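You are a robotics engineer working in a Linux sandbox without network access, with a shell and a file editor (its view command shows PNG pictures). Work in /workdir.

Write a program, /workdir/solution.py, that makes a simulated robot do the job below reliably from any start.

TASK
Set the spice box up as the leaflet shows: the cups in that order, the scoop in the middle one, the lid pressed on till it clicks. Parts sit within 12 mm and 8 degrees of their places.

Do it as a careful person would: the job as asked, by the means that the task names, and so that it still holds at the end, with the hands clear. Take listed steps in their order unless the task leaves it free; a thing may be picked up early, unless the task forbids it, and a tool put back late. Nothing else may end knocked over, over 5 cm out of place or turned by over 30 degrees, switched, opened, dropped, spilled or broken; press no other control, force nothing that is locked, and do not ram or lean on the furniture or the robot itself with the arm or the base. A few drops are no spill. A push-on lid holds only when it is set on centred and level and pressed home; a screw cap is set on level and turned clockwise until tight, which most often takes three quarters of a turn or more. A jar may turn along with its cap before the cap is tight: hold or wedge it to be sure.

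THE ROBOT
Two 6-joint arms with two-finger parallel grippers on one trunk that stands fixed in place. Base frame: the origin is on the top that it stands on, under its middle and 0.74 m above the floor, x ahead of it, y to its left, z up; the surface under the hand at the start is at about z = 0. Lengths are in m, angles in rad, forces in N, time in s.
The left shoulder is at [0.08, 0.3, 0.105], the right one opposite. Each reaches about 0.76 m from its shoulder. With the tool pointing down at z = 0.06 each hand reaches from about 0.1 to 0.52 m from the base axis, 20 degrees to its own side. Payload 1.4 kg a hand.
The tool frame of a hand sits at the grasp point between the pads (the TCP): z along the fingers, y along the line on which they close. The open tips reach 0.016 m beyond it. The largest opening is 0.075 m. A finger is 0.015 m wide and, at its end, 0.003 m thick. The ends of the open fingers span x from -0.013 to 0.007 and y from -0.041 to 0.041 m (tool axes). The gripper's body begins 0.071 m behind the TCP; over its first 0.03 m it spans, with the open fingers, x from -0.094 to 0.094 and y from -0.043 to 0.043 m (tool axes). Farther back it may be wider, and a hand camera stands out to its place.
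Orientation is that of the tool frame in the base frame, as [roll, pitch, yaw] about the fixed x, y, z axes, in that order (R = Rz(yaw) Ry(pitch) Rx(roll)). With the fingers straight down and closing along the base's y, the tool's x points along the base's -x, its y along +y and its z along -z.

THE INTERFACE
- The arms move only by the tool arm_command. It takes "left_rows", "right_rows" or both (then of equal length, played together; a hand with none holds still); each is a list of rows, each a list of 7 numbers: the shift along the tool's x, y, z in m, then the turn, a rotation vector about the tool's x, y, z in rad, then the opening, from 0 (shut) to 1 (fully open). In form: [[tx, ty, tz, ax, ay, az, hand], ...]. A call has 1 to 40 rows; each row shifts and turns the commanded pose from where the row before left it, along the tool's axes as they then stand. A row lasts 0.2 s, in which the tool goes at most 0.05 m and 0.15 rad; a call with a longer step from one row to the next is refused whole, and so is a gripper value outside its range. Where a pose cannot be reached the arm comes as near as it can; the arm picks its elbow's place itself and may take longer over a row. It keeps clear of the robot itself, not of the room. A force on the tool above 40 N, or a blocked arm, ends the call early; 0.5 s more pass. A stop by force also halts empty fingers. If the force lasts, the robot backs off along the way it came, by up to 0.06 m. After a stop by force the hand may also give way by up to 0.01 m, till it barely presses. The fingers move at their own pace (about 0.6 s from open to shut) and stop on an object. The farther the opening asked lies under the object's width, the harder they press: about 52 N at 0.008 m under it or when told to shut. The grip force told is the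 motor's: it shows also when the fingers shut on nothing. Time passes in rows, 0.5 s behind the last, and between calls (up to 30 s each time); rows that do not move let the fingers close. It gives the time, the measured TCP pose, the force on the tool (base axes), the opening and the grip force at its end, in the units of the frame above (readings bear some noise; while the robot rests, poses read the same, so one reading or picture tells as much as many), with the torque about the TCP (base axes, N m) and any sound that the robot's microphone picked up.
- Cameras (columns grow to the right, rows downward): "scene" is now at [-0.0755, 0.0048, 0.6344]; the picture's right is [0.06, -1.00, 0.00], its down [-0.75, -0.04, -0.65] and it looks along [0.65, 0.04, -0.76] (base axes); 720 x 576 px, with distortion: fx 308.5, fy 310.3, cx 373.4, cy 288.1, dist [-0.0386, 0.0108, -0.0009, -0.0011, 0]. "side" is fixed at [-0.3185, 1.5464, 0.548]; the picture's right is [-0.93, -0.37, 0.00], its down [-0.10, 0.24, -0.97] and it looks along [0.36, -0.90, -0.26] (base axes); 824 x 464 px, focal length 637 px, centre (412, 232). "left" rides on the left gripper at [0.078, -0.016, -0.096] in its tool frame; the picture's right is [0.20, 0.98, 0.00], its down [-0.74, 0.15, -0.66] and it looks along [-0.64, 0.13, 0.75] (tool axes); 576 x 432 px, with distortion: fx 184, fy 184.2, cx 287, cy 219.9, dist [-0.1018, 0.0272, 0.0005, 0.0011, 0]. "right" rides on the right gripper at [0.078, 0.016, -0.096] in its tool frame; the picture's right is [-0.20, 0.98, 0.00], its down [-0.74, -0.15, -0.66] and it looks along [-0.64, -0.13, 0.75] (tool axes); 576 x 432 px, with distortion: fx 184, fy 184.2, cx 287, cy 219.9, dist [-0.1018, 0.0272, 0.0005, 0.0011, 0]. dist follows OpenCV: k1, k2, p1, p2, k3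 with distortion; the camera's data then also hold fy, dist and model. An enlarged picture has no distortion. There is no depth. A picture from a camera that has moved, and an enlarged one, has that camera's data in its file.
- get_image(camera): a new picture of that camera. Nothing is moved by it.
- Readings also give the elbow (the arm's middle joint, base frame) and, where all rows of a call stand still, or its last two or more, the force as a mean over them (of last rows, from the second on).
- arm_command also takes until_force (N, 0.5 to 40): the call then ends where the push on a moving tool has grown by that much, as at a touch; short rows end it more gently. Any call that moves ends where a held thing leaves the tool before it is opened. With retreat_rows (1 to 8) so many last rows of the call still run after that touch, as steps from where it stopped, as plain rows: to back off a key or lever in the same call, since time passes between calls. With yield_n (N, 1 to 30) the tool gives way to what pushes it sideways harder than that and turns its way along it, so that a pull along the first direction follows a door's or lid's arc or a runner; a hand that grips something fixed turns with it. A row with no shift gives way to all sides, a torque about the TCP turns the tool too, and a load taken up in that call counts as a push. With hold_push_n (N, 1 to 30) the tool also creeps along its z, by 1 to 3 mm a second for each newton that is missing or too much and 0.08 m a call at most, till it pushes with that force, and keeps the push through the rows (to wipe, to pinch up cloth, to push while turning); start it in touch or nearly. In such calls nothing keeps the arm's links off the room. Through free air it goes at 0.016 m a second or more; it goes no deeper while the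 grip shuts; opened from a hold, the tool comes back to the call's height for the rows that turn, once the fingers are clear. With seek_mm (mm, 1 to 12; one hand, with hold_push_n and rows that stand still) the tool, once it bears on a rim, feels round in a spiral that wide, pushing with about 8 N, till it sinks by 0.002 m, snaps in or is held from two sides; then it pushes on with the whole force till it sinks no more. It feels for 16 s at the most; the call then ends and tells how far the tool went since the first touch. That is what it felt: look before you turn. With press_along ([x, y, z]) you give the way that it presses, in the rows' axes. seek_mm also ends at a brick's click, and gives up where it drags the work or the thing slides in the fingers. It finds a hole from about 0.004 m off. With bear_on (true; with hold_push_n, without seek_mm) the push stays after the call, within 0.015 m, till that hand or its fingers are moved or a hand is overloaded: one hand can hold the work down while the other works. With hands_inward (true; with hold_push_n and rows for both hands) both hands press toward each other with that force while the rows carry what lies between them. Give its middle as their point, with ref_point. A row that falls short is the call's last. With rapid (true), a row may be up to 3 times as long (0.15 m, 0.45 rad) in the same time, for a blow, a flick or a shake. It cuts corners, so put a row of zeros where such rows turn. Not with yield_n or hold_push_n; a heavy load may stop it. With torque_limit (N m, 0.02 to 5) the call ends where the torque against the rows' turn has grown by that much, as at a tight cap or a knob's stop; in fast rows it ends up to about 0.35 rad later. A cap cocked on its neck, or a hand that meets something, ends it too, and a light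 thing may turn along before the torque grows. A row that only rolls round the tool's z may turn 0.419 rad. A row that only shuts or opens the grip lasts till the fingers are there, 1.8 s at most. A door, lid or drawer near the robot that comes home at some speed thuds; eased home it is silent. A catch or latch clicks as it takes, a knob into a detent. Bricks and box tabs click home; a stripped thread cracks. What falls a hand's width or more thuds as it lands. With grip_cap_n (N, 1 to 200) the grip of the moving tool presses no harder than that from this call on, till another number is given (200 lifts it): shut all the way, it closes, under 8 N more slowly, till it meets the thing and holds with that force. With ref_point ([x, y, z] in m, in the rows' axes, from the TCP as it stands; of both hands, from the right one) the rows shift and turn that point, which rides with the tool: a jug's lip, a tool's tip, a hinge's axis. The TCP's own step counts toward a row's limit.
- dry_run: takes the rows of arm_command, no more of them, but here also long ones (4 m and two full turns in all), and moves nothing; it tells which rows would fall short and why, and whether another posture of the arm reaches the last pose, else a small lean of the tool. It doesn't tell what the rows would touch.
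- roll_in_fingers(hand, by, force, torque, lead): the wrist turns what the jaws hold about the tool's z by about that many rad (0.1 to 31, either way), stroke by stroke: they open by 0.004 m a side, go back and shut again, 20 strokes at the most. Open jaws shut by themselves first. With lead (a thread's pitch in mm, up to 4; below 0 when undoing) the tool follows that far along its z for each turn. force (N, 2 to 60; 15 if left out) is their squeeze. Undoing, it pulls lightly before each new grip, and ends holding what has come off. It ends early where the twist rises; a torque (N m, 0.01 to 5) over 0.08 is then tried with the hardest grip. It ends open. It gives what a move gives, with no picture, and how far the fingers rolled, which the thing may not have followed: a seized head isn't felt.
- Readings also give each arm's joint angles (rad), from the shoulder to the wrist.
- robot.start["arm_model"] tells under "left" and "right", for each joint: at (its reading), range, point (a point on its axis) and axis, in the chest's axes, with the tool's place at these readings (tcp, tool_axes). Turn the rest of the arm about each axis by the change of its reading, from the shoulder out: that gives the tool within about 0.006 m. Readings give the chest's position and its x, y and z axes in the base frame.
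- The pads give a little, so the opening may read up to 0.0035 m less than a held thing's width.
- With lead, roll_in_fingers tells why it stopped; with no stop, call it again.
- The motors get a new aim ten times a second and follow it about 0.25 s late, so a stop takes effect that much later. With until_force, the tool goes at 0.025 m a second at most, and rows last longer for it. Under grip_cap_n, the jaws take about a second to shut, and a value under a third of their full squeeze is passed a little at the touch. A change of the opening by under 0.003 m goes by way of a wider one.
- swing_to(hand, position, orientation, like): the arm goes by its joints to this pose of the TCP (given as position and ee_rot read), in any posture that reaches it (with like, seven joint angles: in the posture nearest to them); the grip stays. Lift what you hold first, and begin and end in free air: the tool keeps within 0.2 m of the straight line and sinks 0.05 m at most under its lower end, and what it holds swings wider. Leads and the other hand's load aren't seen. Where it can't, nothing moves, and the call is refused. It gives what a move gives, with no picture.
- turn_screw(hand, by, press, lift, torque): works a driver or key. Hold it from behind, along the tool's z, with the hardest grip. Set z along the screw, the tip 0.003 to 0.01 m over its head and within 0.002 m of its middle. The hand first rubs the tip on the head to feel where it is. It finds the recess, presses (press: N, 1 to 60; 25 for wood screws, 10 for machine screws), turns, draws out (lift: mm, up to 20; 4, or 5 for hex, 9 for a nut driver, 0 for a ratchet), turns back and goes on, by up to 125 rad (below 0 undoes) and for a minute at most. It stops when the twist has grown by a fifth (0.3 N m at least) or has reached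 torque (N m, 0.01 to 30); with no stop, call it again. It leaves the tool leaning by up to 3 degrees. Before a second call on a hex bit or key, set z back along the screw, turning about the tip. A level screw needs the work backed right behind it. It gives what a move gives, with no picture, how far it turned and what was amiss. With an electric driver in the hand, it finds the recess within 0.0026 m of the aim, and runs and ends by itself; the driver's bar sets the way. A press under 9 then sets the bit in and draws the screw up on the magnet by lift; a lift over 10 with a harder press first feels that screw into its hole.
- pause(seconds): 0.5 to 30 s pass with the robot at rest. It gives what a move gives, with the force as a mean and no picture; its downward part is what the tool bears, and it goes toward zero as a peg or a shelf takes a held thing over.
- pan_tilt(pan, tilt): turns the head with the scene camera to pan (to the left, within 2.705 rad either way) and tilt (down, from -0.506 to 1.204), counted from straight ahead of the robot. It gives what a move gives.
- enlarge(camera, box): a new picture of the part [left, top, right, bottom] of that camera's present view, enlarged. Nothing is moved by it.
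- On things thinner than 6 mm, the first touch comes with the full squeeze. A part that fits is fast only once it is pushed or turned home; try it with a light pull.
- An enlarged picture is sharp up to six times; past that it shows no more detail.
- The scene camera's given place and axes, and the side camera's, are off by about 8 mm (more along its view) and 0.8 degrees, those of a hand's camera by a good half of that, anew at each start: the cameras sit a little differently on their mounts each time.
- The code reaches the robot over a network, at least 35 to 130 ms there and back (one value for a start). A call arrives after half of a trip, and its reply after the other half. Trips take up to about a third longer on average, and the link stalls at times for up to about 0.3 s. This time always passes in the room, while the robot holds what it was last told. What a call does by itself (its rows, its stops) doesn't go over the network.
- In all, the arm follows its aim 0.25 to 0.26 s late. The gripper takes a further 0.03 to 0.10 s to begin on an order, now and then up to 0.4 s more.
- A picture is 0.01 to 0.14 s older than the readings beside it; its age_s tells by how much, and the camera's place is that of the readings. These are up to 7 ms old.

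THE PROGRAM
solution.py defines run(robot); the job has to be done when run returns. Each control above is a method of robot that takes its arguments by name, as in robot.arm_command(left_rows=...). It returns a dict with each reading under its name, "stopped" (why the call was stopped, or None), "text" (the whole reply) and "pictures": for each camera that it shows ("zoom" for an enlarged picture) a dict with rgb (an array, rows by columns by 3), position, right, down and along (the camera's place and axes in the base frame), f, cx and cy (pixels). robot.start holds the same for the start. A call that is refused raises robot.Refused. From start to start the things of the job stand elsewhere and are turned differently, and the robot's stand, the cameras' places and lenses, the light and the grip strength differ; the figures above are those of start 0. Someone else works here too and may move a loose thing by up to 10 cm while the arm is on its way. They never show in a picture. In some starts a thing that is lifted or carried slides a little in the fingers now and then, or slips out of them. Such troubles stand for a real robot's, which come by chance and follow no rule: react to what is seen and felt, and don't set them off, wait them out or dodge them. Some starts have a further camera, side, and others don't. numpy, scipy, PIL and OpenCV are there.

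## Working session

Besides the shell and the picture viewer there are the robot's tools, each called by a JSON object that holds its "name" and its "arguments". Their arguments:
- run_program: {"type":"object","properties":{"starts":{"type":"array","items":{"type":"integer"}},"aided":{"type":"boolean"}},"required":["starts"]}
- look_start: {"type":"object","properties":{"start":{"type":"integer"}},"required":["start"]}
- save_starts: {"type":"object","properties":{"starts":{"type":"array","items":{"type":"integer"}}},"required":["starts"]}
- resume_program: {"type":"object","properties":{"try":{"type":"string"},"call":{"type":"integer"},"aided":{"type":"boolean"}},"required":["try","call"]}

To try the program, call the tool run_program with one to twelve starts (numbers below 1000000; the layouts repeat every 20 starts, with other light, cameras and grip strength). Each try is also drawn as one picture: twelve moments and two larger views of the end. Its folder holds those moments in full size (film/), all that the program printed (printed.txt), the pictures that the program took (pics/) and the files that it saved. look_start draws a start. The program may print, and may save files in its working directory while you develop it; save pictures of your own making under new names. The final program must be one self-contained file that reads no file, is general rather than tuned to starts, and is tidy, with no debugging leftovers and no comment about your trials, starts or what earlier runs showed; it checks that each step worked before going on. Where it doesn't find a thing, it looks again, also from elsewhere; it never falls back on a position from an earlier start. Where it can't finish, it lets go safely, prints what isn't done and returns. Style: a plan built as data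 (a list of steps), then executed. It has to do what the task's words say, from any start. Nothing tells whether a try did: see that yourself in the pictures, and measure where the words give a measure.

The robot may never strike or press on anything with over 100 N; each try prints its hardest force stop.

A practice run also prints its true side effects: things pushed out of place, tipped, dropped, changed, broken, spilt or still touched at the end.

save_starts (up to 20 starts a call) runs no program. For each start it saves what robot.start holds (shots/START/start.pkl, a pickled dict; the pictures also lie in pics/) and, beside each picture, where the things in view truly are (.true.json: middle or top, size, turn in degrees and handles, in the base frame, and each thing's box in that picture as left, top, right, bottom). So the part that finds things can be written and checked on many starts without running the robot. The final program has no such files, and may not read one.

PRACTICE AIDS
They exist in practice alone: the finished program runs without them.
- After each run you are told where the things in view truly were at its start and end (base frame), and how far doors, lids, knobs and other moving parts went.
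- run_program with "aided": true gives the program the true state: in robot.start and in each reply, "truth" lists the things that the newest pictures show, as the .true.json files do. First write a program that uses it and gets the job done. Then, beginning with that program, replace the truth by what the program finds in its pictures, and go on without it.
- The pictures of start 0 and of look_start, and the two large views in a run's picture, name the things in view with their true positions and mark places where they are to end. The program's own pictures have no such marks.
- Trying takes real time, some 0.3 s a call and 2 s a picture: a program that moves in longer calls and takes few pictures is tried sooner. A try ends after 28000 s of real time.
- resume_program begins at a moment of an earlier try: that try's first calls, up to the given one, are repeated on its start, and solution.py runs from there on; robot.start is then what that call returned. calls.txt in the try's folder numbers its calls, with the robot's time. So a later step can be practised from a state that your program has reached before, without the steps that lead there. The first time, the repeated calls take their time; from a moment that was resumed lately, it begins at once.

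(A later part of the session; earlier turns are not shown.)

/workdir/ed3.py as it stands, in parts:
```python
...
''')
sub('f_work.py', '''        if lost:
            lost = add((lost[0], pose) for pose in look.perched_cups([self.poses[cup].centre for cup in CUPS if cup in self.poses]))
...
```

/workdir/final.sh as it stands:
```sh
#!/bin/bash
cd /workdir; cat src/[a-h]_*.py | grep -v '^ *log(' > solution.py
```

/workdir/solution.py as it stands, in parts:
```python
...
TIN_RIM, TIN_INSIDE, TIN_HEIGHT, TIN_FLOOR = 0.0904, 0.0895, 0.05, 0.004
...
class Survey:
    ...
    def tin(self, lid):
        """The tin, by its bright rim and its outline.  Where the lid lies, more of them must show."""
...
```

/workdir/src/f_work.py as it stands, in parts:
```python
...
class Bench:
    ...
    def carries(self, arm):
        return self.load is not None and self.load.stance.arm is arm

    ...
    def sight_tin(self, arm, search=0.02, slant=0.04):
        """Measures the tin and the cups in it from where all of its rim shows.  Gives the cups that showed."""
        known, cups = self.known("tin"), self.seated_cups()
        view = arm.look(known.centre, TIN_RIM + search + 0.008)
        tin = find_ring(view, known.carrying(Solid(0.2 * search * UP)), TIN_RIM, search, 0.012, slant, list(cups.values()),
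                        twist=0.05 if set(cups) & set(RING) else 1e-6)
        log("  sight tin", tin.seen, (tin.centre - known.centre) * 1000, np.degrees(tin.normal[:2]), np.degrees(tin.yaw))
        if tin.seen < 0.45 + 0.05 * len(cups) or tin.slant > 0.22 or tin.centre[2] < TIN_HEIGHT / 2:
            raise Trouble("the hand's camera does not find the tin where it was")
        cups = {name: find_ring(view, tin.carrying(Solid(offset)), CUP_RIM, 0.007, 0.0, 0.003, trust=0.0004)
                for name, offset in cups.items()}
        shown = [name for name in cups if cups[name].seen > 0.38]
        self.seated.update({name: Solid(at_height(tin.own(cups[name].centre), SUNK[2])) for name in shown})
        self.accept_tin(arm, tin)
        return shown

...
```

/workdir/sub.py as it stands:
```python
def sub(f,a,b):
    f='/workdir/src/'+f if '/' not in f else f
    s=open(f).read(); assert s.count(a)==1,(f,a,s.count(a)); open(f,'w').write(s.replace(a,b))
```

View /tmp/a.png

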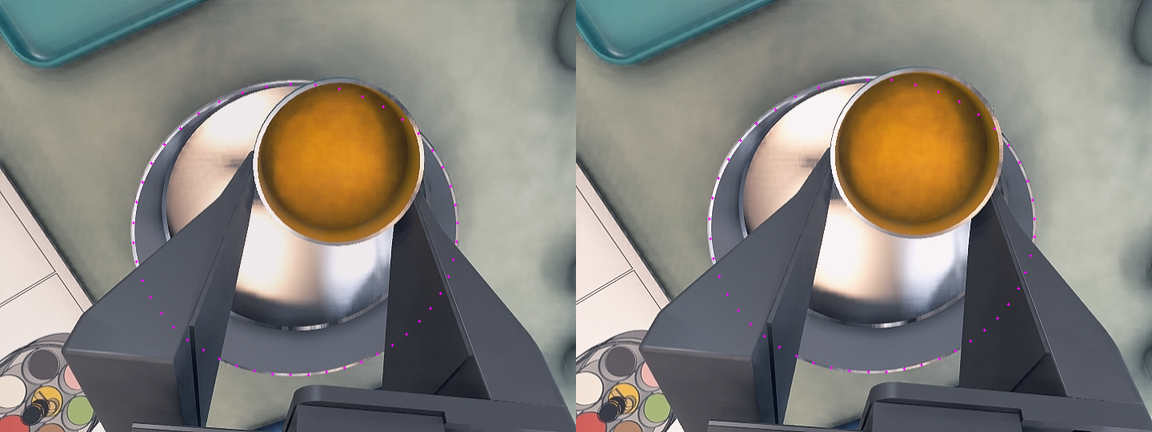

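```bash
cd /workdir && python - <<'EOF'
from sub import sub
sub('f_work.py', '''        if tin.seen < 0.45 + 0.05 * len(cups) or tin.slant > 0.22 or tin.centre[2] < TIN_HEIGHT / 2:
''', '''        least = (0.35 if self.carries(arm) else 0.45) + 0.05 * len(cups)
        if tin.seen < least or tin.slant > 0.22 or tin.centre[2] < TIN_HEIGHT / 2:
''')
EOF
./final.sh; python -c "import solution" && cp solution.py final_v3.py; diff final_v2.py solution.py
```

```text
1476c1476,1477
<         if tin.seen < 0.45 + 0.05 * len(cups) or tin.slant > 0.22 or tin.centre[2] < TIN_HEIGHT / 2:
---
>         least = (0.35 if self.carries(arm) else 0.45) + 0.05 * len(cups)
>         if tin.seen < least or tin.slant > 0.22 or tin.centre[2] < TIN_HEIGHT / 2:
```

{"name": "run_program", "arguments": {"starts": [156]}}

```text
start 156: the program ran to its end; ended at 710 s after 412 calls; force stops 0; side effects: none; picture: runs/046_start156/film.png
truly, at the start (base frame, m): round spice tin middle [0.393, -0.047, 0.025], turned -102.0 degrees; turmeric cup middle [0.168, 0.326, 0.021], turned 70.0 degrees; red chilli cup middle [0.196, 0.167, 0.021], turned 170.0 degrees; coconut cup middle [0.183, 0.073, 0.021], turned 91.0 degrees; mustard seed cup middle [0.382, 0.278, 0.025], turned 90.0 degrees; pink salt cup middle [0.486, 0.267, 0.025], turned 76.0 degrees; cardamom cup middle [0.179, -0.106, 0.021], turned -109.0 degrees; cumin cup middle [0.384, 0.358, 0.025], turned -14.0 degrees; spice scoop middle [0.202, -0.393, 0.006], turned 37.0 degrees; spice tin lid middle [0.399, -0.298, 0.023], turned -86.0 degrees; blue tray middle [0.388, 0.257, 0.006], turned -89.0 degrees; teal tray middle [0.383, -0.329, 0.006], turned -86.0 degrees; leaflet middle [0.647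, -0.003, 0.133], turned -90.0 degrees
truly, at the end (base frame, m): round spice tin middle [0.393, -0.047, 0.025], turned -102.0 degrees; turmeric cup middle [0.396, -0.048, 0.025], turned 79.0 degrees; red chilli cup middle [0.454, -0.05, 0.025], turned 95.0 degrees; coconut cup middle [0.424, -0.099, 0.025], turned 124.0 degrees; mustard seed cup middle [0.369, -0.103, 0.025], turned 42.0 degrees; pink salt cup middle [0.334, -0.051, 0.025], turned 58.0 degrees; cardamom cup middle [0.359, 0.001, 0.025], turned -118.0 degrees; cumin cup middle [0.42, 0.003, 0.025], turned -144.0 degrees; spice scoop middle [0.398, -0.05, 0.039], turned -88.0 degrees; spice tin lid middle [0.393, -0.047, 0.06], turned -42.0 degrees
The spice box is set up.
```

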